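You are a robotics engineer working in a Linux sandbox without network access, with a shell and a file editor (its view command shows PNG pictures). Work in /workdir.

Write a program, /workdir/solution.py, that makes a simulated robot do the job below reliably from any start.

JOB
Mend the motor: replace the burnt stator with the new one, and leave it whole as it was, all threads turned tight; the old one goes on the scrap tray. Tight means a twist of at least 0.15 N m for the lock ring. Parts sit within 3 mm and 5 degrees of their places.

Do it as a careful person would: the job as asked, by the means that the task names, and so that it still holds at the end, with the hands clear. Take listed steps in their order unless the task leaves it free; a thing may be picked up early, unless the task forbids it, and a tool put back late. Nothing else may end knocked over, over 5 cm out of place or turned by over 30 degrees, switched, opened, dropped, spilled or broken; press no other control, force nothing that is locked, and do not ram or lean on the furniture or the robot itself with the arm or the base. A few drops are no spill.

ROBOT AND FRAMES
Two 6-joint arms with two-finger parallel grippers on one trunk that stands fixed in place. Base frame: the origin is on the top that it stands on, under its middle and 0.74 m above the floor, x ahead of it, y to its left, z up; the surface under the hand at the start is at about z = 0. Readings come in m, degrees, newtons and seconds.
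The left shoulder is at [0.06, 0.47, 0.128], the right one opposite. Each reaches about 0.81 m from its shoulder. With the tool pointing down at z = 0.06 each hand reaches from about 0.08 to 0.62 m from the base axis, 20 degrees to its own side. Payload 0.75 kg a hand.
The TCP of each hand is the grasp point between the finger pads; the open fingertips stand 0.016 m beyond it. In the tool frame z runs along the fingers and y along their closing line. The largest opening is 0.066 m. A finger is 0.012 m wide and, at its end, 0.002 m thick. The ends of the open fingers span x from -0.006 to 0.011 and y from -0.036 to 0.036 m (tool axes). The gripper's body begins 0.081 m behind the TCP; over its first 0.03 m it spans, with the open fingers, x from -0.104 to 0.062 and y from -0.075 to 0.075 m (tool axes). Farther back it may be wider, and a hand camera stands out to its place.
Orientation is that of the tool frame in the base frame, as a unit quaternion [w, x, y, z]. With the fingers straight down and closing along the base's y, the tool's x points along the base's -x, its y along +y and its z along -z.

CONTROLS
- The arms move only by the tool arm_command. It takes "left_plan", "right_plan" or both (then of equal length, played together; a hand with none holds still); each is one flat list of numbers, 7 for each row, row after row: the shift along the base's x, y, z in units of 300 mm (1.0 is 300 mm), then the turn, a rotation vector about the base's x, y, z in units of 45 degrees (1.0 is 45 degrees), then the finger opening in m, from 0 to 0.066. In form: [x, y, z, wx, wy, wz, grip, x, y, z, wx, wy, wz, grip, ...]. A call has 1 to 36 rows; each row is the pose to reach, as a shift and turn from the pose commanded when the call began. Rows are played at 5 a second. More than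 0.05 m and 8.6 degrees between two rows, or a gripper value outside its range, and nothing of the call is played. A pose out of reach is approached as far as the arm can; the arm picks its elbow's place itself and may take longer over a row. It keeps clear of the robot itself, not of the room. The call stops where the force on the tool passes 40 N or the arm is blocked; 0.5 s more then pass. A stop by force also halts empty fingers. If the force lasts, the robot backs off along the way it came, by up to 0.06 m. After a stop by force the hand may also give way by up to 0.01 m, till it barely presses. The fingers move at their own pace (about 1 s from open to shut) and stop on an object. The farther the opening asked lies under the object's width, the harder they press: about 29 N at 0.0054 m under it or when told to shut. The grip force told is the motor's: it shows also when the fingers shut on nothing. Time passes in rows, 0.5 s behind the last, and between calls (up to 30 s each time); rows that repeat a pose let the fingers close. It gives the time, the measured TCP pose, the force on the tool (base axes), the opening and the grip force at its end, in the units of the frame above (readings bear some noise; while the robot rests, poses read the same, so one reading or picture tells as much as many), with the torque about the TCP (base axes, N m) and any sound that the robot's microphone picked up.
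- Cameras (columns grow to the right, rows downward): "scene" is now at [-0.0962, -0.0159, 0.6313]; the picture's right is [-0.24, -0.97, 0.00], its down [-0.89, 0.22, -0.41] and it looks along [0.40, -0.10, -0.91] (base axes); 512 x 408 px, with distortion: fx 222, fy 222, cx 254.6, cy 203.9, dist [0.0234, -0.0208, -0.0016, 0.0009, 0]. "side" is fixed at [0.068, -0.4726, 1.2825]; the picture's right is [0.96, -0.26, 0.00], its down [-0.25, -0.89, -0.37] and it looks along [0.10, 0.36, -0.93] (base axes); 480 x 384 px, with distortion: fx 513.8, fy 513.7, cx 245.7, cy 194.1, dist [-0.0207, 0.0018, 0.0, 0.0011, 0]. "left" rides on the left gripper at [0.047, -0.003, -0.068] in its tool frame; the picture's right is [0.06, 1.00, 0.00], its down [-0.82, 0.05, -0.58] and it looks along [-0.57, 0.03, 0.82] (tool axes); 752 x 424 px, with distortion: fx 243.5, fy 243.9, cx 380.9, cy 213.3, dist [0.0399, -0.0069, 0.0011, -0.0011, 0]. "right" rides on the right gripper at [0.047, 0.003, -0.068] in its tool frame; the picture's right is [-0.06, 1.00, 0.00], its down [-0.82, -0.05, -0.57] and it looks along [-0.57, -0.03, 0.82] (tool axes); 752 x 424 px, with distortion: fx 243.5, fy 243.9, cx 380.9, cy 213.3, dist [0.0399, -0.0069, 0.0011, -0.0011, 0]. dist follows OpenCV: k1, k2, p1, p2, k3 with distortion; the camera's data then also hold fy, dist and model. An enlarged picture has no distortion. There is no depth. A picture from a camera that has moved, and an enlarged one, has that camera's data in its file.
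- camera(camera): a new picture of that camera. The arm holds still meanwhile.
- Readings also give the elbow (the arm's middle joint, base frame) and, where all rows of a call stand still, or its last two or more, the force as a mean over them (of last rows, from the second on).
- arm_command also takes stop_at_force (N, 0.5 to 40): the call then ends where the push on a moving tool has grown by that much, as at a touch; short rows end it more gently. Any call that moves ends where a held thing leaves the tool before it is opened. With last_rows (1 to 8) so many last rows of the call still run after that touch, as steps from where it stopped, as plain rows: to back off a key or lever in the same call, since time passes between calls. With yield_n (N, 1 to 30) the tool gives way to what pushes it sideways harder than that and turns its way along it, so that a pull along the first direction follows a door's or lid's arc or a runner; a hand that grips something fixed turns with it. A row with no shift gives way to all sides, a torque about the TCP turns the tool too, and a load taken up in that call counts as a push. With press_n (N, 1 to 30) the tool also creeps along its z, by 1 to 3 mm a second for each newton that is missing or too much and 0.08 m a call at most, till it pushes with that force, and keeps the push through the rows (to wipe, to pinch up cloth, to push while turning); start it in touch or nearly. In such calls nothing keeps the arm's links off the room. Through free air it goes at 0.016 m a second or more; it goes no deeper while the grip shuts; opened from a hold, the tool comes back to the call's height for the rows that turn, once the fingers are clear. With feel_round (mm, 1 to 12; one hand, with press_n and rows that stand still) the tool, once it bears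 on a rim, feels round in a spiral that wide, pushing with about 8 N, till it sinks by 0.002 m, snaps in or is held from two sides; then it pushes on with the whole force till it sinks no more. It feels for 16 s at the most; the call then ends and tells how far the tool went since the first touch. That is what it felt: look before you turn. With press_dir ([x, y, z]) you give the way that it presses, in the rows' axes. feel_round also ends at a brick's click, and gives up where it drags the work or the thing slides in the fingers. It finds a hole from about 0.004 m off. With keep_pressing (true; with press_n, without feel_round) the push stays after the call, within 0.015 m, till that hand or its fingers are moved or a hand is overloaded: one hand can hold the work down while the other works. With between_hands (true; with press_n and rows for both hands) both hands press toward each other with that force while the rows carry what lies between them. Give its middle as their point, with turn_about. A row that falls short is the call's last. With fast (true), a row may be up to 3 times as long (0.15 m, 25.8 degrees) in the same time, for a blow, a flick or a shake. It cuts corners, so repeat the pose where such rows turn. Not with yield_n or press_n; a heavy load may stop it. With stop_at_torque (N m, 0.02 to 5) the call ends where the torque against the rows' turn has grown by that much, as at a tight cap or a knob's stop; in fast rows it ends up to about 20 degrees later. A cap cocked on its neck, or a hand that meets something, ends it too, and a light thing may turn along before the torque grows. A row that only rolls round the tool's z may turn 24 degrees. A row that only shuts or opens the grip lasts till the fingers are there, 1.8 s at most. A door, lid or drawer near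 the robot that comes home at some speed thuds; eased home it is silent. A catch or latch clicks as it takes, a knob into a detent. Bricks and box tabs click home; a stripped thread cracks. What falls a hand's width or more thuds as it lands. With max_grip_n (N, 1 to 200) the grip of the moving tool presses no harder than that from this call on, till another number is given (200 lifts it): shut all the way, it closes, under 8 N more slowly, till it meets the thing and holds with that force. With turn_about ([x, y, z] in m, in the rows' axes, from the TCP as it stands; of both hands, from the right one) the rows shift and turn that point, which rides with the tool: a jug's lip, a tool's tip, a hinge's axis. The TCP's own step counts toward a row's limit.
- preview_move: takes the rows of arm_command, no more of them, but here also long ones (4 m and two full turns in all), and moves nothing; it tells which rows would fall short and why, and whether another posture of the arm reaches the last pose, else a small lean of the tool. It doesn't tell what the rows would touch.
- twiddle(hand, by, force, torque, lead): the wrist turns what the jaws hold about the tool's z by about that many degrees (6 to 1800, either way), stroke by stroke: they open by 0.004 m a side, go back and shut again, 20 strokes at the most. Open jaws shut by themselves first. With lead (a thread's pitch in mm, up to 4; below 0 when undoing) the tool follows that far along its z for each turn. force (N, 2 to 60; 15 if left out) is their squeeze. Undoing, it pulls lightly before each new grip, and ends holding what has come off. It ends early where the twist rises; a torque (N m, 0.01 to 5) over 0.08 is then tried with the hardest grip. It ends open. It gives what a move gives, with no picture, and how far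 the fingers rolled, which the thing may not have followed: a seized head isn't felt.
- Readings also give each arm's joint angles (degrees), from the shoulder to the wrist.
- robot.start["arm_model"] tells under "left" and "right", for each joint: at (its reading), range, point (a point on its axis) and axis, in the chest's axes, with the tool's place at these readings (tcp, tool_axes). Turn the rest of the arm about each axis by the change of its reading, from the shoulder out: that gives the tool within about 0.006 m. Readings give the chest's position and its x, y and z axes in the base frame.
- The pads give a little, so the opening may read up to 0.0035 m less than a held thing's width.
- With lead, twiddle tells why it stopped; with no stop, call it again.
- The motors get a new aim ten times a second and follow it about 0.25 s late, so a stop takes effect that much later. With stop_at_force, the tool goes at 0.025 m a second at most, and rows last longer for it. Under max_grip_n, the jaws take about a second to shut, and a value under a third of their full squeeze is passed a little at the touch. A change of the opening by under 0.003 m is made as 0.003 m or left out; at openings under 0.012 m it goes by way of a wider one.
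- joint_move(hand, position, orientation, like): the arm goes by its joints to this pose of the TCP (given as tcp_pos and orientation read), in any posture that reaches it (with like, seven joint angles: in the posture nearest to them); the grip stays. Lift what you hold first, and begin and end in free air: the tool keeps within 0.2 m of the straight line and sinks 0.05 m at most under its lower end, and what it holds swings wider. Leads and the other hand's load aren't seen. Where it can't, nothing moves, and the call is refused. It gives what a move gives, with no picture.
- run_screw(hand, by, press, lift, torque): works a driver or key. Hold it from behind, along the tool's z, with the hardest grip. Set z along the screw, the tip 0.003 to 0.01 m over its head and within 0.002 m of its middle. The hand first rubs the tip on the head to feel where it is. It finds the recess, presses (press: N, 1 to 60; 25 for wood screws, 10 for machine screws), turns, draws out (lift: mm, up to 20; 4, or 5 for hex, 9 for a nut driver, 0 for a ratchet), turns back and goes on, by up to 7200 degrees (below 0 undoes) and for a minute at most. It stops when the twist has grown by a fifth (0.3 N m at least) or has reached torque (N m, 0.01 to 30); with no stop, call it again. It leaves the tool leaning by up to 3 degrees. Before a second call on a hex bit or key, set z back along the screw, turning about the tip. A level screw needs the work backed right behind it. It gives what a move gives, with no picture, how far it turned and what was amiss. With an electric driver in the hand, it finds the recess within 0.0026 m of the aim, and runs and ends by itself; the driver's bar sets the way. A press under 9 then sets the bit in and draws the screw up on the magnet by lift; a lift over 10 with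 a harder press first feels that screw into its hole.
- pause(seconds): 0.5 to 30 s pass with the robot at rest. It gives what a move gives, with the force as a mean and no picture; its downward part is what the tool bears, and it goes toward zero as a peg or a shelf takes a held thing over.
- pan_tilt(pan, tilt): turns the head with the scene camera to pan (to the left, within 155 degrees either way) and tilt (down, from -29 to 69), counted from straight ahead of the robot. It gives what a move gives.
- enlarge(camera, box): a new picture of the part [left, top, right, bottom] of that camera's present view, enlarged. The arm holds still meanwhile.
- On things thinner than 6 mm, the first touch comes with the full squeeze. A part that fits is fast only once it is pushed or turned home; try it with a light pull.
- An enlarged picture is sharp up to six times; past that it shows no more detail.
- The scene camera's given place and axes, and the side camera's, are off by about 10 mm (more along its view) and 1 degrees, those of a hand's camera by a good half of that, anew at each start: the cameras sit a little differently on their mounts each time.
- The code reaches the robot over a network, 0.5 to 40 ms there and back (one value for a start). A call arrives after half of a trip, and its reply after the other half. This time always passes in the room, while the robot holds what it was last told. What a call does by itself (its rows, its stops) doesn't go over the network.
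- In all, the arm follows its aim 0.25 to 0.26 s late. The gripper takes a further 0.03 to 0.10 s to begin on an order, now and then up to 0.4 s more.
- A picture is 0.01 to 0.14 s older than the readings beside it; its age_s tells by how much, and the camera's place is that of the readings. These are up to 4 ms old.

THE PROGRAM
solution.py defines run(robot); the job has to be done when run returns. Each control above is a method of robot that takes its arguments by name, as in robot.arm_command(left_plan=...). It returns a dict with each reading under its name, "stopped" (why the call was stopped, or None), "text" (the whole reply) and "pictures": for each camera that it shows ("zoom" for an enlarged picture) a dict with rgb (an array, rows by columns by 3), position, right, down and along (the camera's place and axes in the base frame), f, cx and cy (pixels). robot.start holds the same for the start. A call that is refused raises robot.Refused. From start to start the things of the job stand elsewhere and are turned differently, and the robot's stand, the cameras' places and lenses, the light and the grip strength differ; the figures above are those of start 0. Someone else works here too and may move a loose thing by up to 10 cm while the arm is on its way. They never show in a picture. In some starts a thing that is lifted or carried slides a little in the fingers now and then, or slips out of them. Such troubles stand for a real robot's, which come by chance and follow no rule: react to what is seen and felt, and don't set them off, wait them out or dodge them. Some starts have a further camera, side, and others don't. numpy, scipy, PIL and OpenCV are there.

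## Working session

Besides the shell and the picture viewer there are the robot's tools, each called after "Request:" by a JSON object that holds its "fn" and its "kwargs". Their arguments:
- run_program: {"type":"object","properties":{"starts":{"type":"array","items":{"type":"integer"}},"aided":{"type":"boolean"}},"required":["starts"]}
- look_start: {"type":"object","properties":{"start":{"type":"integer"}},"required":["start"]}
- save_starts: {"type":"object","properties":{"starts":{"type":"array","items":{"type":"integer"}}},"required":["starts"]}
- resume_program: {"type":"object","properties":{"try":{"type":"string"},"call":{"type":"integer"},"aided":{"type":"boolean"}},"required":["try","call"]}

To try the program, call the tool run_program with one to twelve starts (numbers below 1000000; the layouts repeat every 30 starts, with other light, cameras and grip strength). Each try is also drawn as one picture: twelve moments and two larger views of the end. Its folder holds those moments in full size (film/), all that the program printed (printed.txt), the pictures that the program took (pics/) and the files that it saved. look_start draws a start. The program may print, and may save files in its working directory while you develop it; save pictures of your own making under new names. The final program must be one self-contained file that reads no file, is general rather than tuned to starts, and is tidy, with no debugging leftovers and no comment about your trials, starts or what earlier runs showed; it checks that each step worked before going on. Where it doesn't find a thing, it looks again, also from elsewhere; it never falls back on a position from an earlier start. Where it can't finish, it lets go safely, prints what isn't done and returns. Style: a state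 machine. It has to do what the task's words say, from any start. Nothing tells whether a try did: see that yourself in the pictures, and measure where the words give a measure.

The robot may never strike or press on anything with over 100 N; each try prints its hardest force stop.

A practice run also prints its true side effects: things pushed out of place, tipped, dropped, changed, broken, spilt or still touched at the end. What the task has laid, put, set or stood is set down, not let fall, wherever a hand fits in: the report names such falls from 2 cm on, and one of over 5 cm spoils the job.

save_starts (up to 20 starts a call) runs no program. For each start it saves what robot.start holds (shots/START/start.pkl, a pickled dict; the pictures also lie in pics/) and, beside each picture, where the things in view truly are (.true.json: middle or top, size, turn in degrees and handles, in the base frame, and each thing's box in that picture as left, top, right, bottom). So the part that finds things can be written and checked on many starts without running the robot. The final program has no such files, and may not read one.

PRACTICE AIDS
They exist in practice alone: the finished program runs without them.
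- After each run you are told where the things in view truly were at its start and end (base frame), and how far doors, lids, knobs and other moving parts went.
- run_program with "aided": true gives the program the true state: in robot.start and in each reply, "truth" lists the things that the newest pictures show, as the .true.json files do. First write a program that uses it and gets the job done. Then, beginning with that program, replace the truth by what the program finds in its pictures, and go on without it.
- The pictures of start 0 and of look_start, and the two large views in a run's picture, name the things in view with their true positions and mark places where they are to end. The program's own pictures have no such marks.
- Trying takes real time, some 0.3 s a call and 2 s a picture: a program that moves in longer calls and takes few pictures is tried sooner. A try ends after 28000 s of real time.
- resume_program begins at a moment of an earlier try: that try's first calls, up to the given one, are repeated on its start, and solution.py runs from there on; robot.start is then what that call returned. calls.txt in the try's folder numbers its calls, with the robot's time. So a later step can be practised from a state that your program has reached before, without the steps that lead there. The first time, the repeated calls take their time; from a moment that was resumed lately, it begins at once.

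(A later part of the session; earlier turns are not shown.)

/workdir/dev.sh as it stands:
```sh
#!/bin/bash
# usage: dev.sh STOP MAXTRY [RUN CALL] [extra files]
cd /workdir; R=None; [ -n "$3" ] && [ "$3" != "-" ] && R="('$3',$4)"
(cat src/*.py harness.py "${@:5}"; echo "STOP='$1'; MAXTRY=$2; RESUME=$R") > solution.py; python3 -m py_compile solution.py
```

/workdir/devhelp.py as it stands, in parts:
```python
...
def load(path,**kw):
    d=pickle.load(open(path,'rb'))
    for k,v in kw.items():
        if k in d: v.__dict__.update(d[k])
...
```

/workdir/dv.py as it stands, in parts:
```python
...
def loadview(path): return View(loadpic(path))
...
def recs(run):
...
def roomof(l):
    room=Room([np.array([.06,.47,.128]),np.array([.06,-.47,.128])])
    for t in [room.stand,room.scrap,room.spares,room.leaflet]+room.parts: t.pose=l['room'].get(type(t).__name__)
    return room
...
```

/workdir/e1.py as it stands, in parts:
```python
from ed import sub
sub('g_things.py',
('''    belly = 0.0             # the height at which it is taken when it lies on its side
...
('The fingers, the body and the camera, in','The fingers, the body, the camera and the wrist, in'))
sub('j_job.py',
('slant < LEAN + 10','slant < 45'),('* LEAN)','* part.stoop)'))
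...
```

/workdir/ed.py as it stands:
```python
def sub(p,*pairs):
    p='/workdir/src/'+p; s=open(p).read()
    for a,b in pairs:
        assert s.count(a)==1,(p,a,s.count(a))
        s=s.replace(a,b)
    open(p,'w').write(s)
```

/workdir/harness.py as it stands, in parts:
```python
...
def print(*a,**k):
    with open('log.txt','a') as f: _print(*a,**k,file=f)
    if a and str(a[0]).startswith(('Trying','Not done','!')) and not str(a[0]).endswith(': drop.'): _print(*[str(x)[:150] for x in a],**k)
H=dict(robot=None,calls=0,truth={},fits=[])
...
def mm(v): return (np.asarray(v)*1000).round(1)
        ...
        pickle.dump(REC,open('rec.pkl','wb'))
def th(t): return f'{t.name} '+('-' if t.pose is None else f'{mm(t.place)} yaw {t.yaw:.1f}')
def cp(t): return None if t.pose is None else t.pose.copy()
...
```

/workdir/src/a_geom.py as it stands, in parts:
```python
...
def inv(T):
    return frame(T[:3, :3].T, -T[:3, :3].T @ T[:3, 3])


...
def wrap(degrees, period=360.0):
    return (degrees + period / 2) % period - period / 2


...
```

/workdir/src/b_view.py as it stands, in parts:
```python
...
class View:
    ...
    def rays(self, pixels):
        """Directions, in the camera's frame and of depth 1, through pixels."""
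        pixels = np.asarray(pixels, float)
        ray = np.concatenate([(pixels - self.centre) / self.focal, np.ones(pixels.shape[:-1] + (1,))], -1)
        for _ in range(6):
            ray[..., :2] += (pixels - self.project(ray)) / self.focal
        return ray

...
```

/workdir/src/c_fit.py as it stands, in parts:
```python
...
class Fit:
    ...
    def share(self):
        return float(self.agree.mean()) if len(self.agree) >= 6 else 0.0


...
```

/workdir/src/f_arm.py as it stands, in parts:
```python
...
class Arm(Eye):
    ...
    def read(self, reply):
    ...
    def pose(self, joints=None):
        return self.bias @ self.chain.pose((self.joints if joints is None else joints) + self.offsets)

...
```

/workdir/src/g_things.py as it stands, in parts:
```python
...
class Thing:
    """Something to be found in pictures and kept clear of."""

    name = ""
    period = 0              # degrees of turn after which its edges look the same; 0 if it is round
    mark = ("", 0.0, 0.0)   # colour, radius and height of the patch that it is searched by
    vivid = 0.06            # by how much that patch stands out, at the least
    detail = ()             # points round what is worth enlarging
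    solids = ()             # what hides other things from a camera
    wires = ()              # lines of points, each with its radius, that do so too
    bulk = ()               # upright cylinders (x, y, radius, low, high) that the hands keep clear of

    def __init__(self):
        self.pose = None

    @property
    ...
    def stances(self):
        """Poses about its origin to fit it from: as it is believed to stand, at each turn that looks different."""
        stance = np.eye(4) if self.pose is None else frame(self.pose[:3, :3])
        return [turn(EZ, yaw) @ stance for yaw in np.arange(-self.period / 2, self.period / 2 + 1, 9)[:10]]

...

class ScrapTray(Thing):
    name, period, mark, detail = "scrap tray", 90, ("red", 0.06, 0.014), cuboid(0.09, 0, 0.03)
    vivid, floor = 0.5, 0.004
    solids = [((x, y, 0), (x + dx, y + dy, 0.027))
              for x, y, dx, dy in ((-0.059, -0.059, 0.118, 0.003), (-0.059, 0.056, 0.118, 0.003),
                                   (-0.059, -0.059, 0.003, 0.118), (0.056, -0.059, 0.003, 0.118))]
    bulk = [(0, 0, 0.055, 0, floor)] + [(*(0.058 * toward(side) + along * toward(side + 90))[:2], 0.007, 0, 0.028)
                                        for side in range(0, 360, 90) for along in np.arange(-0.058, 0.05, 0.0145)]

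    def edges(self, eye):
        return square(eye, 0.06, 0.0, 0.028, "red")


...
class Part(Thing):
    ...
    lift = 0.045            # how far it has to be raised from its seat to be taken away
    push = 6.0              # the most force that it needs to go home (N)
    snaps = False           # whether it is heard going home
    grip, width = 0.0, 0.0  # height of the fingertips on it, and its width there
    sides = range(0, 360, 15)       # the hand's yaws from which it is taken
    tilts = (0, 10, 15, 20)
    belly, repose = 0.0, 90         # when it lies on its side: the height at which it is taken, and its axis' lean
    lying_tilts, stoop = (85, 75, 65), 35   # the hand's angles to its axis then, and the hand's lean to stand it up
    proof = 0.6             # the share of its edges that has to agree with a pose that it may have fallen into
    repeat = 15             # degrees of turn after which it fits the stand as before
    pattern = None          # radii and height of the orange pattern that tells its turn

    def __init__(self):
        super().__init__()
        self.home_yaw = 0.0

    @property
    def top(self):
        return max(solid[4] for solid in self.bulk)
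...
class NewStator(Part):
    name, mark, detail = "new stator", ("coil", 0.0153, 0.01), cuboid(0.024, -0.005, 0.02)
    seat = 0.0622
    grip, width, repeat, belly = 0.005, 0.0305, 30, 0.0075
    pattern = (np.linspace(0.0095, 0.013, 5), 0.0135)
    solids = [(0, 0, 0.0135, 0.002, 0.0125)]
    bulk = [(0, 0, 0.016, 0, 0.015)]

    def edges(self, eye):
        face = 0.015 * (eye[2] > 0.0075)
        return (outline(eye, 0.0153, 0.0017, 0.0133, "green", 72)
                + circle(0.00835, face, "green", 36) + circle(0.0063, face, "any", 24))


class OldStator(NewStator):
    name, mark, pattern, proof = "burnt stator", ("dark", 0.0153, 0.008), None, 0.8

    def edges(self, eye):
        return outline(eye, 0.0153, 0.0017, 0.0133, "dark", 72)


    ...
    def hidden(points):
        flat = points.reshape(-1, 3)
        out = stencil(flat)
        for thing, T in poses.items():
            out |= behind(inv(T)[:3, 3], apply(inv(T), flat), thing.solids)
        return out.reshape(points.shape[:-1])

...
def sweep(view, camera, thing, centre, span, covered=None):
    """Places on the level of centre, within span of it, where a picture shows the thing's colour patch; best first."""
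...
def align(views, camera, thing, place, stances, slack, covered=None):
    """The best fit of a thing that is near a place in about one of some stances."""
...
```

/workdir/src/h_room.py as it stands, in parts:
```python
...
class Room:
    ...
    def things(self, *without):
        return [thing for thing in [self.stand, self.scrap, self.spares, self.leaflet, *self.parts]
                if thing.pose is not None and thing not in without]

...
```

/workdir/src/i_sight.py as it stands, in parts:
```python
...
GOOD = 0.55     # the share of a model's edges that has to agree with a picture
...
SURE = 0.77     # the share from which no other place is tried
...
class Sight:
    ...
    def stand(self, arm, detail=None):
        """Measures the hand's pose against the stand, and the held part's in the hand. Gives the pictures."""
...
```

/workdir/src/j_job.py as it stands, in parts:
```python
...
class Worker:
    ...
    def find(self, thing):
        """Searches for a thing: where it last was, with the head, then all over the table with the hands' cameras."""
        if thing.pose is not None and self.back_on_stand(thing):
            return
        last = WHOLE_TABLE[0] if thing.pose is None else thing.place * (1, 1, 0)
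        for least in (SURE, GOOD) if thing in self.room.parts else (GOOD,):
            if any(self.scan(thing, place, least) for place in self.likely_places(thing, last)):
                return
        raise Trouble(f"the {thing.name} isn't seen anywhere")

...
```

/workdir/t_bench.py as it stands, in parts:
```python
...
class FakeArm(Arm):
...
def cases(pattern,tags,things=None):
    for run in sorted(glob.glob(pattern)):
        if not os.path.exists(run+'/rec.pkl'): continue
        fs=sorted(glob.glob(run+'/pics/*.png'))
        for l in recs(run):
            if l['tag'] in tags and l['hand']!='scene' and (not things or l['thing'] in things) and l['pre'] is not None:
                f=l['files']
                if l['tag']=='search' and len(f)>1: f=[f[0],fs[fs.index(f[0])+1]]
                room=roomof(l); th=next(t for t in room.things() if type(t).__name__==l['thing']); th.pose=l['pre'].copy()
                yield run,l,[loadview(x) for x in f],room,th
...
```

View /workdir/v/a.png

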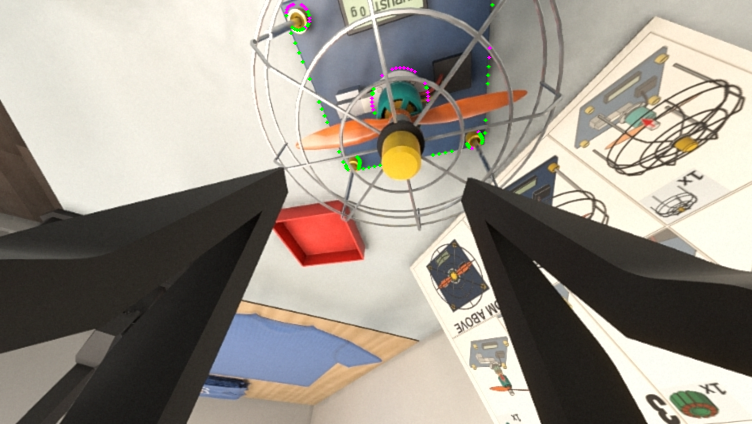

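```bash
cd /workdir && ls runs/046_start30 | grep -v job_; ls runs/046_start30/pics | head -8; ls runs/046_start30/film | head -20; cat runs/046_start30/*.txt | grep -i "new stator" | cut -c1-250 | head -20
```

```text
calls.txt
film
film.png
log.txt
pics
printed.txt
rec.pkl
solution.py
000_left.json
000_left.png
000_right.json
000_right.png
000_scene.json
000_scene.png
000_side.json
000_side.png
00_0s.png
01_31s.png
02_70s.png
03_120s.png
04_173s.png
05_245s.png
06_344s.png
07_458s.png
08_600s.png
09_739s.png
10_863s.png
11_977s.png
  [18] search: scene True 0.84/6 shown 1.00 new stator [331.3 249.3   0.4] yaw 8.4 
  [237] search: left True 0.92/90 shown 1.00 new stator [323.3 250.    5.7] yaw -176.9 moved [-8.   0.7  5.3]
  [241] search: left True 0.87/6 shown 1.00 new stator [323.2 249.8   5.8] yaw -177.2 moved [-0.1 -0.2  0.1]
  [245] locate: True 0.86/1 shown 1.00 new stator [322.8 249.4   5.3] yaw -177.0 moved [-0.3 -0.3 -0.5]
Trying to fit the new stator: the left arm was stopped: stopped in row 3 (left hand): the held thing left the tool; the commanded pose is now the measured one.
  [259] search: left False 0.16/360 shown 0.91 new stator [322.9 251.5   0. ] yaw -177.3 moved [0. 0. 0.]
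  [265] search: scene True 0.84/12 shown 1.00 new stator [325.8 250.5  -0.2] yaw -176.9 moved [ 2.9 -1.  -0.2]
  [272] search: left False 0.40/360 shown 1.00 new stator [325.8 250.5  -0.2] yaw -176.9 moved [0. 0. 0.]
  [278] search: scene True 0.84/12 shown 1.00 new stator [323.3 253.2   3.4] yaw -168.5 moved [-2.5  2.7  3.5]
  [285] search: left False 0.07/360 shown 0.65 new stator [323.3 253.2   3.4] yaw -168.5 moved [0. 0. 0.]
  [291] search: scene True 0.82/12 shown 1.00 new stator [321.5 244.7   4.6] yaw -169.3 moved [-1.8 -8.6  1.3]
  [298] search: left False 0.08/276 shown 0.64 new stator [321.5 244.7   4.6] yaw -169.3 moved [0. 0. 0.]
  [304] search: left False 0.22/276 shown 1.00 new stator [321.5 244.7   4.6] yaw -169.3 moved [0. 0. 0.]
  [310] search: left False 0.32/360 shown 0.92 new stator [321.5 244.7   4.6] yaw -169.3 moved [0. 0. 0.]
  [315] search: left False 0.49/186 shown 1.00 new stator [321.5 244.7   4.6] yaw -169.3 moved [0. 0. 0.]
  [322] search: right False 0.27/180 shown 1.00 new stator [321.5 244.7   4.6] yaw -169.3 moved [0. 0. 0.]
  [325] search: right False 0.22/90 shown 0.58 new stator [321.5 244.7   4.6] yaw -169.3 moved [0. 0. 0.]
  [331] search: right False 0.40/360 shown 1.00 new stator [321.5 244.7   4.6] yaw -169.3 moved [0. 0. 0.]
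  [337] search: right False 0.72/360 shown 0.42 new stator [321.5 244.7   4.6] yaw -169.3 moved [0. 0. 0.]
  [343] search: right False 0.34/360 shown 1.00 new stator [321.5 244.7   4.6] yaw -169.3 moved [0. 0. 0.]
```

```bash
cd /workdir && sed -n '/FIT_STATOR call/,/RING_ON call/p' runs/046_start30/log.txt | grep -v "fly:" | cut -c1-170 | tail -50; ls runs/046_start30/pics | sed -n '280,300p' | tr '\n' ' '
```

```text
== FIT_STATOR call 230 t=346.1 real 559s cpu 37s
  [237] search: left True 0.92/90 shown 1.00 new stator [323.3 250.    5.7] yaw -176.9 moved [-8.   0.7  5.3]
  [241] search: left True 0.87/6 shown 1.00 new stator [323.2 249.8   5.8] yaw -177.2 moved [-0.1 -0.2  0.1]
  [245] locate: True 0.86/1 shown 1.00 new stator [322.8 249.4   5.3] yaw -177.0 moved [-0.3 -0.3 -0.5]
  [247] grip: tilt 0 hold [ 0.7  1.3 -0.5] l tip=[321.6 248.6   9.8] roll=-47 lean=[-0.4 -0.1] F=[ 0.1 -0.7  4.3] w=0.0296 part=[322.8 249.4   5.3] lean 0.0 yaw -177.0
      [248] stopped in row 3 (left hand): the held thing left the tool; the commanded pose is now the measured one None
Trying to fit the new stator: the left arm was stopped: stopped in row 3 (left hand): the held thing left the tool; the commanded pose is now the measured one.
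== RECOVER call 248 t=372.8 real 602s cpu 43s
  [259] search: left False 0.16/360 shown 0.91 new stator [322.9 251.5   0. ] yaw -177.3 moved [0. 0. 0.]
  [265] search: scene True 0.84/12 shown 1.00 new stator [325.8 250.5  -0.2] yaw -176.9 moved [ 2.9 -1.  -0.2]
  [272] search: left False 0.40/360 shown 1.00 new stator [325.8 250.5  -0.2] yaw -176.9 moved [0. 0. 0.]
  [278] search: scene True 0.84/12 shown 1.00 new stator [323.3 253.2   3.4] yaw -168.5 moved [-2.5  2.7  3.5]
  [285] search: left False 0.07/360 shown 0.65 new stator [323.3 253.2   3.4] yaw -168.5 moved [0. 0. 0.]
  [291] search: scene True 0.82/12 shown 1.00 new stator [321.5 244.7   4.6] yaw -169.3 moved [-1.8 -8.6  1.3]
  [298] search: left False 0.08/276 shown 0.64 new stator [321.5 244.7   4.6] yaw -169.3 moved [0. 0. 0.]
  [304] search: left False 0.22/276 shown 1.00 new stator [321.5 244.7   4.6] yaw -169.3 moved [0. 0. 0.]
  [310] search: left False 0.32/360 shown 0.92 new stator [321.5 244.7   4.6] yaw -169.3 moved [0. 0. 0.]
  [315] search: left False 0.49/186 shown 1.00 new stator [321.5 244.7   4.6] yaw -169.3 moved [0. 0. 0.]
  [322] search: right False 0.27/180 shown 1.00 new stator [321.5 244.7   4.6] yaw -169.3 moved [0. 0. 0.]
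  [325] search: right False 0.22/90 shown 0.58 new stator [321.5 244.7   4.6] yaw -169.3 moved [0. 0. 0.]
  [331] search: right False 0.40/360 shown 1.00 new stator [321.5 244.7   4.6] yaw -169.3 moved [0. 0. 0.]
  [337] search: right False 0.72/360 shown 0.42 new stator [321.5 244.7   4.6] yaw -169.3 moved [0. 0. 0.]
  [343] search: right False 0.34/360 shown 1.00 new stator [321.5 244.7   4.6] yaw -169.3 moved [0. 0. 0.]
  [352] search: left True 0.11/276 shown 0.72 new stator [319.1 251.7   7.1] yaw -176.1 moved [-2.4  7.   2.5]
== FIT_STATOR call 352 t=532.7 real 892s cpu 140s
  [357] search: left True 0.83/6 shown 1.00 new stator [317.3 250.7   6.1] yaw -178.3 moved [-1.8 -1.  -1.1]
  [361] locate: True 0.86/1 shown 1.00 new stator [317.  250.5   5.2] yaw -176.7 moved [-0.3 -0.2 -0.8]
  [364] grip: tilt 0 hold [ 0.1  0.6 -0.5] l tip=[316.4 250.4   9.7] roll=-48 lean=[0.  0.1] F=[0.4 0.3 2.8] w=0.0296 part=[317.  250.5   5.2] lean 0.0 yaw -176.7
  [369] hold: 0.83 [-0.  -0.  -0.1] [0.2 0.3 0. ] l tip=[219.1   4.6 110. ] roll=25 lean=[0.1 0.3] F=[  3.5 -11.    0.6] w=0.0296 part=[218.8   5.  105.4] lean 0.6 yaw -1
  [369] stand: 0.96/4 corr [-1.4  1.3  0. ] [ 0.1  0.4 -0. ] thrust stand [217.6   5.9  -0. ] yaw -43.8
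  [373] hold: 0.82 [-0.1 -0.   0. ] [0.2 0.4 0. ] l tip=[218.5   5.5 105.7] roll=25 lean=[-0.5  0.3] F=[ 0.4 -2.1  1.2] w=0.0296 part=[218.3   5.8 101. ] lean 0.6 yaw -13
  [373] stand: 0.95/4 corr [-0.  -0.3  0.1] [-0.  0.  0.] thrust stand [217.6   5.9  -0. ] yaw -43.8
  [378] hold: 0.78 [-0.  -0.  -0.1] [ 0.2  0.5 -0. ] l tip=[218.7   4.6  96.3] roll=25 lean=[-0.5  1. ] F=[ 1.7 -5.8 -0.8] w=0.0296 part=[218.4   5.1  91.9] lean 0.6 yaw 
  [378] stand: 0.92/4 corr [ 0.1  0.2 -0. ] [0.1 0.  0. ] thrust stand [217.6   5.9  -0. ] yaw -43.8
  [388] enter: True (-0.0,-0.5,3.4)1 (-0.2,-0.2,1.9)1 (-0.6,0.7,1.7)2 (0.1,-0.1,-0.0)1 (0.3,-0.9,-0.6)3 (0.3,-0.1,-1.3)1 (0.0,0.4,-1.5)2 (0.0,0.5,-1.7)2 (-0.1,-0.2,-3.4)2
  [399] feel: True 79.3:1 78.4:1 76.0:2 73.7:2 71.8:1 70.6:2 68.7:2 66.6:2 64.2:1 63.1:6 63.0:8
  [402] release: l tip=[217.7   6.3  67.6] roll=25 lean=[-1.   0.9] F=[  4.4 -10.8   1.1] w=0.0296 part=[217.4   6.7  63.1] lean 0.4 yaw -133.7
  [404] stand: 0.93/2 corr [ 0.3 -0.1  0. ] [-0.   0.1 -0.2] thrust stand [217.6   5.9  -0. ] yaw -43.8
  [404] locate: True 0.76/1 shown 0.88 new stator [217.6   5.9  62.8] yaw -131.3 moved [ 0.   0.  -0.2]
== RING_ON call 404 t=585.9 real 946s cpu 142s
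415_left.png 416_zoom.json 416_zoom.png 420_left.json 420_left.png 421_zoom.json 421_zoom.png 447_left.json 447_left.png 448_zoom.json 448_zoom.png 453_left.json 453_left.png 454_zoom.json 454_zoom.png 458_left.json 458_left.png 459_zoom.json 459_zoom.png 470_left.json 470_left.png 
```

```bash
cd /workdir && cat > t_x.py <<'E'
from t_bench import *
import re
for run in sorted(glob.glob('runs/04[56]_*')):
    fs=sorted(glob.glob(run+'/pics/*.png'),key=lambda f:int(f.split('/')[-1].split('_')[0]))
    for l in recs(run):
        if l['tag']!='search' or l['hand']=='scene' or l['thing'] in('Stand','ScrapTray') or l['cam'][2,3]<.26 or l['pre'] is None: continue
        room=roomof(l); th=next(t for t in room.things() if type(t).__name__==l['thing']); th.pose=l['pre'].copy()
        if l['thing']=='Guard' : continue
        i=fs.index(l['files'][0]); v=loadview(fs[i]); zs=[]
        while i+1<len(fs) and 'zoom' in fs[i+1]: i+=1; zs.append(loadview(fs[i]))
        arm=FakeArm(l,[v]); S=Sight(room); hid=S.hidden(arm,th); out=[]
        for z in zs:
            ray=l['cam'][:3,:3]@inv(v.pose)[:3,:3]@z.pose[:3,:3]@z.rays(np.array([z.width/2,z.height/2])); p=l['cam'][:3,3]+ray*(th.mark[2]-l['cam'][2,3])/ray[2]; p[2]=0
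            c=sweep(v,l['cam'],th,p,(.02,.02),hid)
            if not len(c): continue
            f=align([v,z],l['cam'],th,c[0],th.stances(),[.02,.02,.01,1.5,1.5,10],hid)
            if f.share()>.5 and f.shown>.45: out.append(f"{f.share():.2f}@{((l['cam']@f.pose)[:3,3]*1000).round().astype(int)}")
        print(run[5:],l['call'],l['thing'],'final',(l['pose'][:3,3]*1000).round().astype(int),*out,flush=True)
E
timeout 570 python3 t_x.py
```

```text
045_start16 94 Rotor final [190 -78  23]
045_start18 290 NewStator final [298  84  13] 0.79@[298  84  15]
045_start18 581 Rotor final [402 463   8] 0.88@[403 463   6]
045_start33 220 Ring final [225 161   0] 0.94@[225 161   0]
045_start33 279 OldStator final [ 201 -240   17]
045_start36 257 OldStator final [ 249 -222    2] 0.97@[ 249 -222    3]
045_start36 277 OldStator final [ 249 -222    3] 0.98@[ 249 -222    3]
045_start36 619 Rotor final [ 141 -229    0] 0.92@[ 141 -229    0]
045_start44 234 Ring final [383  90  -6]
045_start44 296 Ring final [383  89  -5]
045_start9 284 NewStator final [214 204  25]
045_start9 338 NewStator final [409 351  19]
045_start9 668 Rotor final [ 295 -405   -1] 0.95@[ 295 -405   -1]
046_start30 169 Ring final [177 198   0] 0.87@[177 198   0]
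046_start30 259 NewStator final [323 252   0] 0.70@[319 252   7]
046_start30 272 NewStator final [326 251   0] 0.68@[319 252   7]
046_start30 285 NewStator final [323 253   3] 0.70@[319 252   7]
046_start30 298 NewStator final [322 245   5] 0.70@[319 252   7]
046_start30 304 NewStator final [322 245   5] 0.73@[320 251   6]
046_start30 310 NewStator final [322 245   5] 0.66@[316 255   5]
046_start30 315 NewStator final [322 245   5] 0.80@[320 245   7]
046_start30 322 NewStator final [322 245   5]
046_start30 325 NewStator final [322 245   5]
046_start30 331 NewStator final [322 245   5]
046_start30 337 NewStator final [322 245   5]
046_start30 343 NewStator final [322 245   5]
046_start30 352 NewStator final [319 252   7] 0.73@[319 252   7]
046_start49 339 Ring final [ 367 -225    0] 0.98@[ 367 -225    0]
```

```bash
cd /workdir && cat > t_e.py <<'E'
from ed import sub
sub('g_things.py',
('''    detail = ()             # points round''','''    sure = 0.6              # the share of agreeing edges that ends a search of the table without a second round
    detail = ()             # points round'''),
('''    proof = 0.6             # the share of its edges that has to agree with a pose that it may have fallen into
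''','''    proof = 0.6             # the share of its edges that has to agree with a pose that it may have fallen into
    sure = 0.77
'''),
('    grip, width, repeat, belly = 0.005, 0.0305, 30, 0.0075\n','    grip, width, repeat, belly, sure = 0.005, 0.0305, 30, 0.0075, 0.65\n'),
('name, mark, pattern, proof = "burnt stator", ("dark", 0.0153, 0.008), None, 0.8','name, mark, pattern, proof, sure = "burnt stator", ("dark", 0.0153, 0.008), None, 0.8, 0.8'))
sub('j_job.py',('for least in (SURE, GOOD) if thing in self.room.parts else (GOOD,):','for least in (thing.sure, GOOD):'))
E
python3 t_e.py; python3 - <<'E'
import json
for t in json.load(open('/workdir/shots/0/pics/000_scene.true.json'))['things']: print(t)
for i in range(20):
    d={t['name']:t for t in json.load(open(f'/workdir/shots/{i}/pics/000_scene.true.json'))['things']}
    print(i,{k[:9]:v.get('turn',v.get('yaw')) for k,v in d.items() if 'centre' in v})
E
```

```text
{'name': 'thrust stand', 'centre': [0.205, 0.009, 0.043], 'size': [0.172, 0.172, 0.086], 'yaw': -43.0, 'tilt': 0, 'foot_top_z': [0.0, 0.086], 'box': [183, 164, 260, 233]}
{'name': 'new stator', 'centre': [0.314, 0.251, 0.012], 'size': [0.031, 0.031, 0.015], 'yaw': -85.0, 'tilt': 0, 'foot_top_z': [0.004, 0.019], 'box': [134, 176, 146, 187]}
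{'name': 'propeller rotor', 'centre': [0.205, 0.009, 0.087], 'size': [0.178, 0.038, 0.053], 'yaw': -43.0, 'tilt': 0, 'foot_top_z': [0.06, 0.113], 'box': [199, 159, 236, 208]}
{'name': 'wire guard', 'centre': [0.205, 0.009, 0.085], 'size': [0.207, 0.207, 0.146], 'yaw': -43.0, 'tilt': 0, 'foot_top_z': [0.012, 0.158], 'box': [178, 148, 256, 226]}
{'name': 'scrap tray', 'top': [0.316, -0.287, 0.004], 'size': [0.11, 0.11], 'yaw': -76.0}
{'name': 'spares tray', 'centre': [0.314, 0.251, 0.007], 'size': [0.11, 0.11, 0.013], 'yaw': -85.0, 'tilt': 0, 'foot_top_z': [0.0, 0.013], 'box': [121, 162, 162, 203]}
{'name': 'motor leaflet', 'centre': [0.544, 0.072, 0.133], 'size': [0.42, 0.193, 0.265], 'yaw': -84.0, 'tilt': 0, 'foot_top_z': [0.0, 0.265], 'box': [79, 16, 251, 156]}
{'name': 'scrap tray', 'centre': [0.316, -0.287, 0.014], 'size': [0.12, 0.12, 0.028], 'yaw': -76.0, 'tilt': 0, 'foot_top_z': [0.0, 0.028], 'box': [278, 127, 327, 172]}
0 {'thrust st': -43.0, 'new stato': -85.0, 'propeller': -43.0, 'wire guar': -43.0, 'scrap tra': -76.0, 'spares tr': -85.0, 'motor lea': -84.0}
1 {'thrust st': -128.0, 'new stato': -76.0, 'lock ring': -128.0, 'propeller': -128.0, 'wire guar': -128.0, 'burnt sta': -128.0, 'scrap tra': -81.0, 'spares tr': -76.0, 'motor lea': -86.0}
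2 {'thrust st': -76.0, 'new stato': -54.0, 'lock ring': -76.0, 'propeller': -76.0, 'wire guar': -76.0, 'burnt sta': -76.0, 'scrap tra': -74.0, 'motor lea': -96.0, 'spares tr': -54.0}
3 {'thrust st': -94.0, 'new stato': -78.0, 'propeller': -94.0, 'wire guar': -94.0, 'scrap tra': -89.0, 'motor lea': -89.0, 'spares tr': -78.0}
4 {'thrust st': -83.0, 'new stato': -96.0, 'lock ring': -83.0, 'propeller': -83.0, 'wire guar': -83.0, 'scrap tra': -110.0, 'motor lea': -79.0, 'spares tr': -96.0}
5 {'thrust st': -103.0, 'new stato': -58.0, 'propeller': -103.0, 'wire guar': -103.0, 'scrap tra': -71.0, 'motor lea': -82.0, 'spares tr': -58.0}
6 {'thrust st': -100.0, 'new stato': -73.0, 'propeller': -100.0, 'wire guar': -100.0, 'scrap tra': -84.0, 'motor lea': -92.0, 'spares tr': -73.0}
7 {'thrust st': -82.0, 'new stato': -75.0, 'propeller': -82.0, 'wire guar': -82.0, 'scrap tra': -107.0, 'motor lea': -87.0, 'spares tr': -75.0}
8 {'thrust st': -114.0, 'new stato': -72.0, 'lock ring': -114.0, 'propeller': -114.0, 'wire guar': -114.0, 'burnt sta': -114.0, 'scrap tra': -83.0, 'motor lea': -83.0, 'spares tr': -72.0}
9 {'thrust st': -103.0, 'new stato': -96.0, 'lock ring': -103.0, 'propeller': -103.0, 'wire guar': -103.0, 'scrap tra': -124.0, 'motor lea': -87.0, 'spares tr': -96.0}
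10 {'thrust st': -93.0, 'new stato': -125.0, 'lock ring': -93.0, 'propeller': -93.0, 'wire guar': -93.0, 'burnt sta': -93.0, 'scrap tra': -98.0, 'spares tr': -125.0, 'motor lea': -93.0}
11 {'thrust st': -140.0, 'new stato': -65.0, 'lock ring': -140.0, 'propeller': -140.0, 'wire guar': -140.0, 'scrap tra': -51.0, 'motor lea': -89.0, 'spares tr': -65.0}
12 {'thrust st': -110.0, 'new stato': -76.0, 'propeller': -110.0, 'wire guar': -110.0, 'scrap tra': -86.0, 'motor lea': -91.0, 'spares tr': -76.0}
13 {'thrust st': -102.0, 'new stato': -109.0, 'lock ring': -102.0, 'propeller': -102.0, 'wire guar': -102.0, 'burnt sta': -102.0, 'scrap tra': -73.0, 'spares tr': -109.0, 'motor lea': -87.0}
14 {'thrust st': -122.0, 'new stato': -109.0, 'propeller': -122.0, 'wire guar': -122.0, 'scrap tra': -102.0, 'spares tr': -109.0, 'motor lea': -95.0}
15 {'thrust st': -58.0, 'new stato': -104.0, 'lock ring': -58.0, 'propeller': -58.0, 'wire guar': -58.0, 'burnt sta': -58.0, 'scrap tra': -119.0, 'motor lea': -86.0, 'spares tr': -104.0}
16 {'thrust st': -115.0, 'new stato': -98.0, 'lock ring': -115.0, 'propeller': -115.0, 'wire guar': -115.0, 'scrap tra': -122.0, 'motor lea': -88.0, 'spares tr': -98.0}
17 {'thrust st': -142.0, 'new stato': -110.0, 'lock ring': -142.0, 'propeller': -142.0, 'wire guar': -142.0, 'burnt sta': -142.0, 'scrap tra': -106.0, 'motor lea': -89.0, 'spares tr': -110.0}
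18 {'thrust st': -42.0, 'new stato': -115.0, 'lock ring': -42.0, 'propeller': -42.0, 'wire guar': -42.0, 'scrap tra': -105.0, 'spares tr': -115.0, 'motor lea': -81.0}
19 {'thrust st': -73.0, 'new stato': -95.0, 'lock ring': -73.0, 'propeller': -73.0, 'wire guar': -73.0, 'burnt sta': -73.0, 'scrap tra': -94.0, 'motor lea': -96.0, 'spares tr': -95.0}
```

```bash
cd /workdir && python3 - <<'E'
s=open('harness.py').read()
s=s.replace("def th(t): return f'{t.name} '+('-' if t.pose is None else f'{mm(t.place)} yaw {t.yaw:.1f}')",
"""def ty():
    T=H['truth']; r=H['job'].room
    return f" <true {wrap(T['new stator']['yaw']-T['thrust stand']['yaw'],30):.0f} bel {wrap(r.new.yaw-r.stand.yaw,30):.0f}>" if 'new stator' in T and 'thrust stand' in T and r.new.pose is not None and H['job'].step.name in('FIT_STATOR','TIGHTEN') else ''
def th(t): return f'{t.name} '+('-' if t.pose is None else f'{mm(t.place)} yaw {t.yaw:.1f}')+ty()""")
open('harness.py','w').write(s)
E
./dev.sh END 7 - -
```

```text
(no output)
```

Request:
{"fn": "run_program", "kwargs": {"starts": [61,63,66,69,70,74,75,78,41,79,60,76], "aided": true}}

```text
start 61: the program ran to its end; ended at 766 s after 623 calls; force stops 0; side effects: none; picture: runs/047_start61/film.png
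truly, at the start (base frame, m): thrust stand middle [0.255, -0.013, 0.043], turned -128.0 degrees; new stator middle [0.309, 0.231, 0.012], turned -76.0 degrees; lock ring middle [0.255, -0.013, 0.08], turned -128.0 degrees; propeller rotor middle [0.255, -0.013, 0.087], turned -128.0 degrees; wire guard middle [0.255, -0.013, 0.085], turned -128.0 degrees; burnt stator middle [0.255, -0.013, 0.069], turned -128.0 degrees; scrap tray top [0.297, -0.264, 0.004], turned -81.0 degrees; scrap tray middle [0.297, -0.264, 0.014], turned -81.0 degrees; spares tray middle [0.309, 0.231, 0.007], turned -76.0 degrees; motor leaflet middle [0.544, 0.068, 0.133], turned -86.0 degrees
truly, at the end (base frame, m): thrust stand middle [0.255, -0.013, 0.043], turned -128.0 degrees; new stator middle [0.255, -0.014, 0.069], turned -127.0 degrees; lock ring middle [0.255, -0.013, 0.08], turned -158.0 degrees; propeller rotor middle [0.255, -0.013, 0.087], turned -131.0 degrees; wire guard middle [0.255, -0.013, 0.085], turned -128.0 degrees; burnt stator middle [0.294, -0.261, 0.012], turned -150.0 degrees; scrap tray top [0.297, -0.264, 0.004], turned -81.0 degrees; scrap tray middle [0.297, -0.264, 0.014], turned -81.0 degrees; spares tray middle [0.309, 0.231, 0.007], turned -76.0 degrees
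!== END call 623 t=765.5 real 831s cpu 51s

start 63: the program ran to its end; ended at 843 s after 652 calls; force stops 0; side effects: none; picture: runs/047_start63/film.png
truly, at the start (base frame, m): thrust stand middle [0.198, 0.006, 0.043], turned -94.0 degrees; new stator middle [0.184, 0.227, 0.012], turned -78.0 degrees; lock ring middle [0.198, 0.006, 0.08], turned -94.0 degrees; propeller rotor middle [0.198, 0.006, 0.087], turned -94.0 degrees; wire guard middle [0.198, 0.006, 0.085], turned -94.0 degrees; burnt stator middle [0.198, 0.006, 0.069], turned -94.0 degrees; scrap tray top [0.219, -0.198, 0.004], turned -89.0 degrees; scrap tray middle [0.219, -0.198, 0.014], turned -89.0 degrees; motor leaflet middle [0.458, 0.126, 0.133], turned -89.0 degrees; spares tray middle [0.184, 0.227, 0.007], turned -78.0 degrees
truly, at the end (base frame, m): thrust stand middle [0.197, 0.006, 0.043], turned -94.0 degrees; new stator middle [0.198, 0.005, 0.069], turned -91.0 degrees; lock ring middle [0.197, 0.006, 0.08], turned 70.0 degrees; propeller rotor middle [0.197, 0.006, 0.087], turned -96.0 degrees; wire guard middle [0.197, 0.006, 0.085], turned -94.0 degrees; burnt stator middle [0.222, -0.199, 0.012], turned -150.0 degrees; scrap tray top [0.219, -0.198, 0.004], turned -89.0 degrees; motor leaflet middle [0.458, 0.126, 0.133], turned -89.0 degrees; spares tray middle [0.184, 0.227, 0.007], turned -78.0 degrees; scrap tray middle [0.219, -0.198, 0.014], turned -89.0 degrees
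!== END call 652 t=842.6 real 934s cpu 53s

start 66: the program ran to its end; ended at 343 s after 237 calls; force stops 5, the hardest at 46 N; side effects: none; picture: runs/047_start66/film.png
truly, at the start (base frame, m): thrust stand middle [0.204, -0.094, 0.043], turned -100.0 degrees; new stator middle [0.347, 0.223, 0.012], turned -73.0 degrees; propeller rotor middle [0.204, -0.094, 0.087], turned -100.0 degrees; wire guard middle [0.204, -0.094, 0.085], turned -100.0 degrees; scrap tray top [0.262, -0.298, 0.004], turned -84.0 degrees; motor leaflet middle [0.476, -0.152, 0.133], turned -92.0 degrees; scrap tray middle [0.262, -0.298, 0.014], turned -84.0 degrees; spares tray middle [0.347, 0.223, 0.007], turned -73.0 degrees
truly, at the end (base frame, m): thrust stand middle [0.204, -0.094, 0.043], turned -100.0 degrees; new stator middle [0.347, 0.223, 0.012], turned -73.0 degrees; lock ring middle [0.204, -0.094, 0.08], turned -100.0 degrees; propeller rotor middle [0.122, -0.184, 0.02], turned -45.0 degrees; wire guard middle [0.393, -0.525, 0.073], turned -143.0 degrees; burnt stator middle [0.204, -0.094, 0.069], turned -100.0 degrees; scrap tray top [0.262, -0.298, 0.004], turned -84.0 degrees; scrap tray middle [0.262, -0.298, 0.014], turned -84.0 degrees; spares tray middle [0.347, 0.223, 0.007], turned -73.0 degrees; motor leaflet middle [0.476, -0.152, 0.133], turned -92.0 degrees
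Trying to pull the rotor off: the right arm was stopped: stopped in row 4 (right hand): the held thing left the tool; the commanded pose is now the me
Trying to pull the rotor off: the right arm was stopped: stopped in row 3 (right hand): the force on the tool passed its limit at 44 N (the readings a
Trying to pull the rotor off: the right arm was stopped: stopped in row 2 (right hand): the force on the tool passed its limit at 46 N (the readings a
Trying to pull the rotor off: the right arm was stopped: stopped in row 3 (right hand): the force on the tool passed its limit at 45 N (the readings a
Trying to pull the rotor off: the right arm was stopped: stopped in row 2 (right hand): the force on the tool passed its limit at 45 N (the readings a
Trying to pull the rotor off: the right arm was stopped: stopped in row 2 (right hand): the force on the tool passed its limit at 46 N (the readings a
Not done: pull the rotor off; unscrew the lock ring; put the burnt stator on the scrap tray; fit the new stator; put the lock ring on; turn the lock r
!== END call 237 t=342.7 real 459s cpu 115s

start 69: the program ran to its end; ended at 773 s after 632 calls; force stops 0; side effects: none; picture: runs/047_start69/film.png
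truly, at the start (base frame, m): thrust stand middle [0.221, -0.063, 0.043], turned -103.0 degrees; new stator middle [0.255, 0.214, 0.012], turned -96.0 degrees; propeller rotor middle [0.221, -0.063, 0.087], turned -103.0 degrees; wire guard middle [0.221, -0.063, 0.085], turned -103.0 degrees; scrap tray top [0.25, -0.29, 0.004], turned -124.0 degrees; motor leaflet middle [0.484, -0.07, 0.133], turned -87.0 degrees; spares tray middle [0.255, 0.214, 0.007], turned -96.0 degrees; scrap tray middle [0.25, -0.29, 0.014], turned -124.0 degrees
truly, at the end (base frame, m): thrust stand middle [0.221, -0.063, 0.043], turned -103.0 degrees; new stator middle [0.22, -0.063, 0.069], turned -97.0 degrees; lock ring middle [0.221, -0.063, 0.08], turned -117.0 degrees; propeller rotor middle [0.221, -0.063, 0.087], turned -103.0 degrees; wire guard middle [0.221, -0.063, 0.085], turned -103.0 degrees; burnt stator middle [0.253, -0.289, 0.012], turned -165.0 degrees; scrap tray top [0.25, -0.29, 0.004], turned -124.0 degrees; scrap tray middle [0.25, -0.29, 0.014], turned -124.0 degrees; spares tray middle [0.255, 0.214, 0.007], turned -96.0 degrees; motor leaflet middle [0.484, -0.07, 0.133], turned -87.0 degrees
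Trying to fit the new stator: the left arm was stopped: stopped in row 4 (left hand): the held thing left the tool; the commanded pose is now the meas
!== END call 632 t=773.4 real 809s cpu 53s

start 70: the program ran to its end; ended at 870 s after 710 calls; force stops 0; side effects: none; picture: runs/047_start70/film.png
truly, at the start (base frame, m): thrust stand middle [0.26, 0.037, 0.043], turned -93.0 degrees; new stator middle [0.275, 0.28, 0.012], turned -125.0 degrees; lock ring middle [0.26, 0.037, 0.08], turned -93.0 degrees; propeller rotor middle [0.26, 0.037, 0.087], turned -93.0 degrees; wire guard middle [0.26, 0.037, 0.085], turned -93.0 degrees; burnt stator middle [0.26, 0.037, 0.069], turned -93.0 degrees; scrap tray top [0.287, -0.206, 0.004], turned -98.0 degrees; spares tray middle [0.275, 0.28, 0.007], turned -125.0 degrees; motor leaflet middle [0.516, -0.086, 0.133], turned -93.0 degrees; scrap tray middle [0.287, -0.206, 0.014], turned -98.0 degrees
truly, at the end (base frame, m): thrust stand middle [0.26, 0.037, 0.043], turned -93.0 degrees; new stator middle [0.261, 0.037, 0.069], turned -122.0 degrees; lock ring middle [0.26, 0.037, 0.08], turned 54.0 degrees; propeller rotor middle [0.26, 0.037, 0.087], turned -92.0 degrees; wire guard middle [0.26, 0.037, 0.085], turned -93.0 degrees; burnt stator middle [0.286, -0.204, 0.012], turned -119.0 degrees; scrap tray top [0.287, -0.206, 0.004], turned -98.0 degrees; spares tray middle [0.275, 0.28, 0.007], turned -125.0 degrees; scrap tray middle [0.287, -0.206, 0.014], turned -98.0 degrees; motor leaflet middle [0.516, -0.086, 0.133], turned -93.0 degrees
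Trying to push the rotor on: the rotor isn't seen where it was expected.
!== END call 710 t=870.3 real 959s cpu 80s

start 74: the program ran to its end; ended at 804 s after 678 calls; force stops 1, the hardest at 40 N; side effects: none; picture: runs/047_start74/film.png
truly, at the start (base frame, m): thrust stand middle [0.263, 0.073, 0.043], turned -122.0 degrees; new stator middle [0.337, 0.332, 0.012], turned -108.0 degrees; propeller rotor middle [0.263, 0.073, 0.087], turned -122.0 degrees; wire guard middle [0.263, 0.073, 0.085], turned -122.0 degrees; scrap tray top [0.381, -0.225, 0.004], turned -102.0 degrees; spares tray middle [0.337, 0.332, 0.007], turned -108.0 degrees; motor leaflet middle [0.542, 0.095, 0.133], turned -95.0 degrees; scrap tray middle [0.381, -0.225, 0.014], turned -102.0 degrees
truly, at the end (base frame, m): thrust stand middle [0.262, 0.076, 0.043], turned -122.0 degrees; new stator middle [0.262, 0.076, 0.069], turned -151.0 degrees; lock ring middle [0.262, 0.076, 0.08], turned 18.0 degrees; propeller rotor middle [0.353, -0.034, 0.018], turned -147.0 degrees; wire guard middle [0.516, 0.517, 0.073], turned -40.0 degrees; burnt stator middle [0.382, -0.222, 0.012], turned -165.0 degrees; scrap tray top [0.381, -0.225, 0.004], turned -102.0 degrees; spares tray middle [0.337, 0.332, 0.007], turned -108.0 degrees; scrap tray middle [0.381, -0.225, 0.014], turned -102.0 degrees
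Trying to push the rotor on: the rotor wasn't heard to snap home.
Trying to push the rotor on: the rotor isn't seen where it was expected.
Trying to push the rotor on: the left arm was stopped: stopped in row 3 (left hand): the force on the tool passed its limit at 40 N (the readings are 
Trying to push the rotor on: the fingers don't get round the rotor.
Trying to push the rotor on: the fingers don't get round the rotor.
Trying to push the rotor on: the fingers don't get round the rotor.
Not done: push the rotor on; push the guard on; take the hands away.
!== END call 678 t=804.0 real 856s cpu 54s

start 75: the program ran to its end; ended at 797 s after 643 calls; force stops 0; side effects: none; picture: runs/047_start75/film.png
truly, at the start (base frame, m): thrust stand middle [0.25, -0.041, 0.043], turned -58.0 degrees; new stator middle [0.305, 0.226, 0.012], turned -104.0 degrees; lock ring middle [0.25, -0.041, 0.08], turned -58.0 degrees; propeller rotor middle [0.25, -0.041, 0.087], turned -58.0 degrees; wire guard middle [0.25, -0.041, 0.085], turned -58.0 degrees; burnt stator middle [0.25, -0.041, 0.069], turned -58.0 degrees; scrap tray top [0.263, -0.338, 0.004], turned -119.0 degrees; spares tray middle [0.305, 0.226, 0.007], turned -104.0 degrees; motor leaflet middle [0.549, -0.009, 0.133], turned -86.0 degrees; scrap tray middle [0.263, -0.338, 0.014], turned -119.0 degrees
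truly, at the end (base frame, m): thrust stand middle [0.25, -0.041, 0.043], turned -58.0 degrees; new stator middle [0.25, -0.04, 0.069], turned -81.0 degrees; lock ring middle [0.25, -0.041, 0.08], turned 69.0 degrees; propeller rotor middle [0.25, -0.041, 0.087], turned -58.0 degrees; wire guard middle [0.25, -0.041, 0.085], turned -58.0 degrees; burnt stator middle [0.264, -0.339, 0.012], turned -81.0 degrees; scrap tray top [0.263, -0.338, 0.004], turned -119.0 degrees; scrap tray middle [0.263, -0.338, 0.014], turned -119.0 degrees; spares tray middle [0.305, 0.226, 0.007], turned -104.0 degrees
Trying to push the rotor on: the rotor isn't seen where it was expected.
!== END call 643 t=797.2 real 851s cpu 52s

start 78: the program ran to its end; ended at 740 s after 618 calls; force stops 0; side effects: none; picture: runs/047_start78/film.png
truly, at the start (base frame, m): thrust stand middle [0.26, 0.052, 0.043], turned -42.0 degrees; new stator middle [0.34, 0.321, 0.012], turned -115.0 degrees; lock ring middle [0.26, 0.052, 0.08], turned -42.0 degrees; propeller rotor middle [0.26, 0.052, 0.087], turned -42.0 degrees; wire guard middle [0.26, 0.052, 0.085], turned -42.0 degrees; scrap tray top [0.358, -0.233, 0.004], turned -105.0 degrees; spares tray middle [0.34, 0.321, 0.007], turned -115.0 degrees; scrap tray middle [0.358, -0.233, 0.014], turned -105.0 degrees; motor leaflet middle [0.585, 0.072, 0.133], turned -81.0 degrees
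truly, at the end (base frame, m): thrust stand middle [0.26, 0.052, 0.043], turned -42.0 degrees; new stator middle [0.26, 0.052, 0.069], turned -160.0 degrees; lock ring middle [0.26, 0.052, 0.08], turned -78.0 degrees; propeller rotor middle [0.26, 0.052, 0.087], turned -42.0 degrees; wire guard middle [0.26, 0.052, 0.085], turned -42.0 degrees; burnt stator middle [0.363, -0.235, 0.012], turned -77.0 degrees; scrap tray top [0.358, -0.233, 0.004], turned -105.0 degrees; spares tray middle [0.34, 0.321, 0.007], turned -115.0 degrees; scrap tray middle [0.358, -0.233, 0.014], turned -105.0 degrees
!== END call 618 t=739.8 real 829s cpu 49s

start 41: the program ran to its end; ended at 745 s after 610 calls; force stops 0; side effects: none; picture: runs/047_start41/film.png
truly, at the start (base frame, m): thrust stand middle [0.285, -0.005, 0.043], turned -140.0 degrees; new stator middle [0.352, 0.252, 0.012], turned -65.0 degrees; lock ring middle [0.285, -0.005, 0.08], turned -140.0 degrees; propeller rotor middle [0.285, -0.005, 0.087], turned -140.0 degrees; wire guard middle [0.285, -0.005, 0.085], turned -140.0 degrees; burnt stator middle [0.285, -0.005, 0.069], turned -140.0 degrees; scrap tray top [0.278, -0.267, 0.004], turned -51.0 degrees; spares tray middle [0.352, 0.252, 0.007], turned -65.0 degrees; motor leaflet middle [0.554, -0.074, 0.133], turned -89.0 degrees; scrap tray middle [0.278, -0.267, 0.014], turned -51.0 degrees
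truly, at the end (base frame, m): thrust stand middle [0.285, -0.005, 0.043], turned -140.0 degrees; new stator middle [0.284, -0.005, 0.069], turned -20.0 degrees; lock ring middle [0.285, -0.005, 0.08], turned -171.0 degrees; propeller rotor middle [0.285, -0.005, 0.087], turned -141.0 degrees; wire guard middle [0.285, -0.005, 0.085], turned -140.0 degrees; burnt stator middle [0.282, -0.269, 0.012], turned -136.0 degrees; scrap tray top [0.278, -0.267, 0.004], turned -51.0 degrees; spares tray middle [0.352, 0.252, 0.007], turned -65.0 degrees; scrap tray middle [0.278, -0.267, 0.014], turned -51.0 degrees
!== END call 610 t=744.5 real 829s cpu 50s

start 79: the program ran to its end; ended at 730 s after 601 calls; force stops 0; side effects: none; picture: runs/047_start79/film.png
truly, at the start (base frame, m): thrust stand middle [0.227, -0.067, 0.043], turned -73.0 degrees; new stator middle [0.285, 0.229, 0.012], turned -95.0 degrees; lock ring middle [0.227, -0.067, 0.08], turned -73.0 degrees; propeller rotor middle [0.227, -0.067, 0.087], turned -73.0 degrees; wire guard middle [0.227, -0.067, 0.085], turned -73.0 degrees; scrap tray top [0.292, -0.324, 0.004], turned -94.0 degrees; motor leaflet middle [0.503, -0.084, 0.133], turned -96.0 degrees; scrap tray middle [0.292, -0.324, 0.014], turned -94.0 degrees; spares tray middle [0.285, 0.229, 0.007], turned -95.0 degrees
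truly, at the end (base frame, m): thrust stand middle [0.226, -0.068, 0.043], turned -74.0 degrees; new stator middle [0.226, -0.069, 0.069], turned -103.0 degrees; lock ring middle [0.226, -0.068, 0.08], turned -136.0 degrees; propeller rotor middle [0.226, -0.068, 0.087], turned -68.0 degrees; wire guard middle [0.226, -0.068, 0.085], turned -74.0 degrees; burnt stator middle [0.293, -0.325, 0.012], turned -60.0 degrees; scrap tray top [0.292, -0.324, 0.004], turned -94.0 degrees; scrap tray middle [0.292, -0.324, 0.014], turned -94.0 degrees; spares tray middle [0.285, 0.229, 0.007], turned -95.0 degrees; motor leaflet middle [0.503, -0.084, 0.133], turned -96.0 degrees
!== END call 601 t=729.8 real 796s cpu 48s

start 60: the program ran to its end; ended at 773 s after 631 calls; force stops 0; side effects: none; picture: runs/047_start60/film.png
truly, at the start (base frame, m): thrust stand middle [0.205, 0.009, 0.043], turned -43.0 degrees; new stator middle [0.314, 0.251, 0.012], turned -85.0 degrees; propeller rotor middle [0.205, 0.009, 0.087], turned -43.0 degrees; wire guard middle [0.205, 0.009, 0.085], turned -43.0 degrees; scrap tray top [0.316, -0.287, 0.004], turned -76.0 degrees; motor leaflet middle [0.544, 0.072, 0.133], turned -84.0 degrees; scrap tray middle [0.316, -0.287, 0.014], turned -76.0 degrees; spares tray middle [0.314, 0.251, 0.007], turned -85.0 degrees
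truly, at the end (base frame, m): thrust stand middle [0.205, 0.009, 0.043], turned -43.0 degrees; new stator middle [0.206, 0.009, 0.069], turned -133.0 degrees; lock ring middle [0.205, 0.009, 0.08], turned 98.0 degrees; propeller rotor middle [0.205, 0.009, 0.087], turned -44.0 degrees; wire guard middle [0.205, 0.009, 0.085], turned -43.0 degrees; burnt stator middle [0.316, -0.289, 0.012], turned -136.0 degrees; scrap tray top [0.316, -0.287, 0.004], turned -76.0 degrees; scrap tray middle [0.316, -0.287, 0.014], turned -76.0 degrees; spares tray middle [0.314, 0.251, 0.007], turned -85.0 degrees
!== END call 631 t=773.2 real 853s cpu 49s

start 76: the program ran to its end; ended at 795 s after 631 calls; force stops 0; side effects: none; picture: runs/047_start76/film.png
truly, at the start (base frame, m): thrust stand middle [0.202, 0.023, 0.043], turned -115.0 degrees; new stator middle [0.24, 0.258, 0.012], turned -98.0 degrees; propeller rotor middle [0.202, 0.023, 0.087], turned -115.0 degrees; wire guard middle [0.202, 0.023, 0.085], turned -115.0 degrees; scrap tray top [0.168, -0.249, 0.004], turned -122.0 degrees; motor leaflet middle [0.464, 0.005, 0.133], turned -88.0 degrees; spares tray middle [0.24, 0.258, 0.007], turned -98.0 degrees; scrap tray middle [0.168, -0.249, 0.014], turned -122.0 degrees
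truly, at the end (base frame, m): thrust stand middle [0.202, 0.023, 0.043], turned -115.0 degrees; new stator middle [0.202, 0.023, 0.069], turned -76.0 degrees; lock ring middle [0.202, 0.023, 0.08], turned -142.0 degrees; propeller rotor middle [0.202, 0.023, 0.087], turned -115.0 degrees; wire guard middle [0.202, 0.023, 0.085], turned -115.0 degrees; burnt stator middle [0.169, -0.247, 0.012], turned -72.0 degrees; scrap tray top [0.168, -0.249, 0.004], turned -122.0 degrees; spares tray middle [0.24, 0.258, 0.007], turned -98.0 degrees; scrap tray middle [0.168, -0.249, 0.014], turned -122.0 degrees
!== END call 631 t=794.8 real 837s cpu 50s
```

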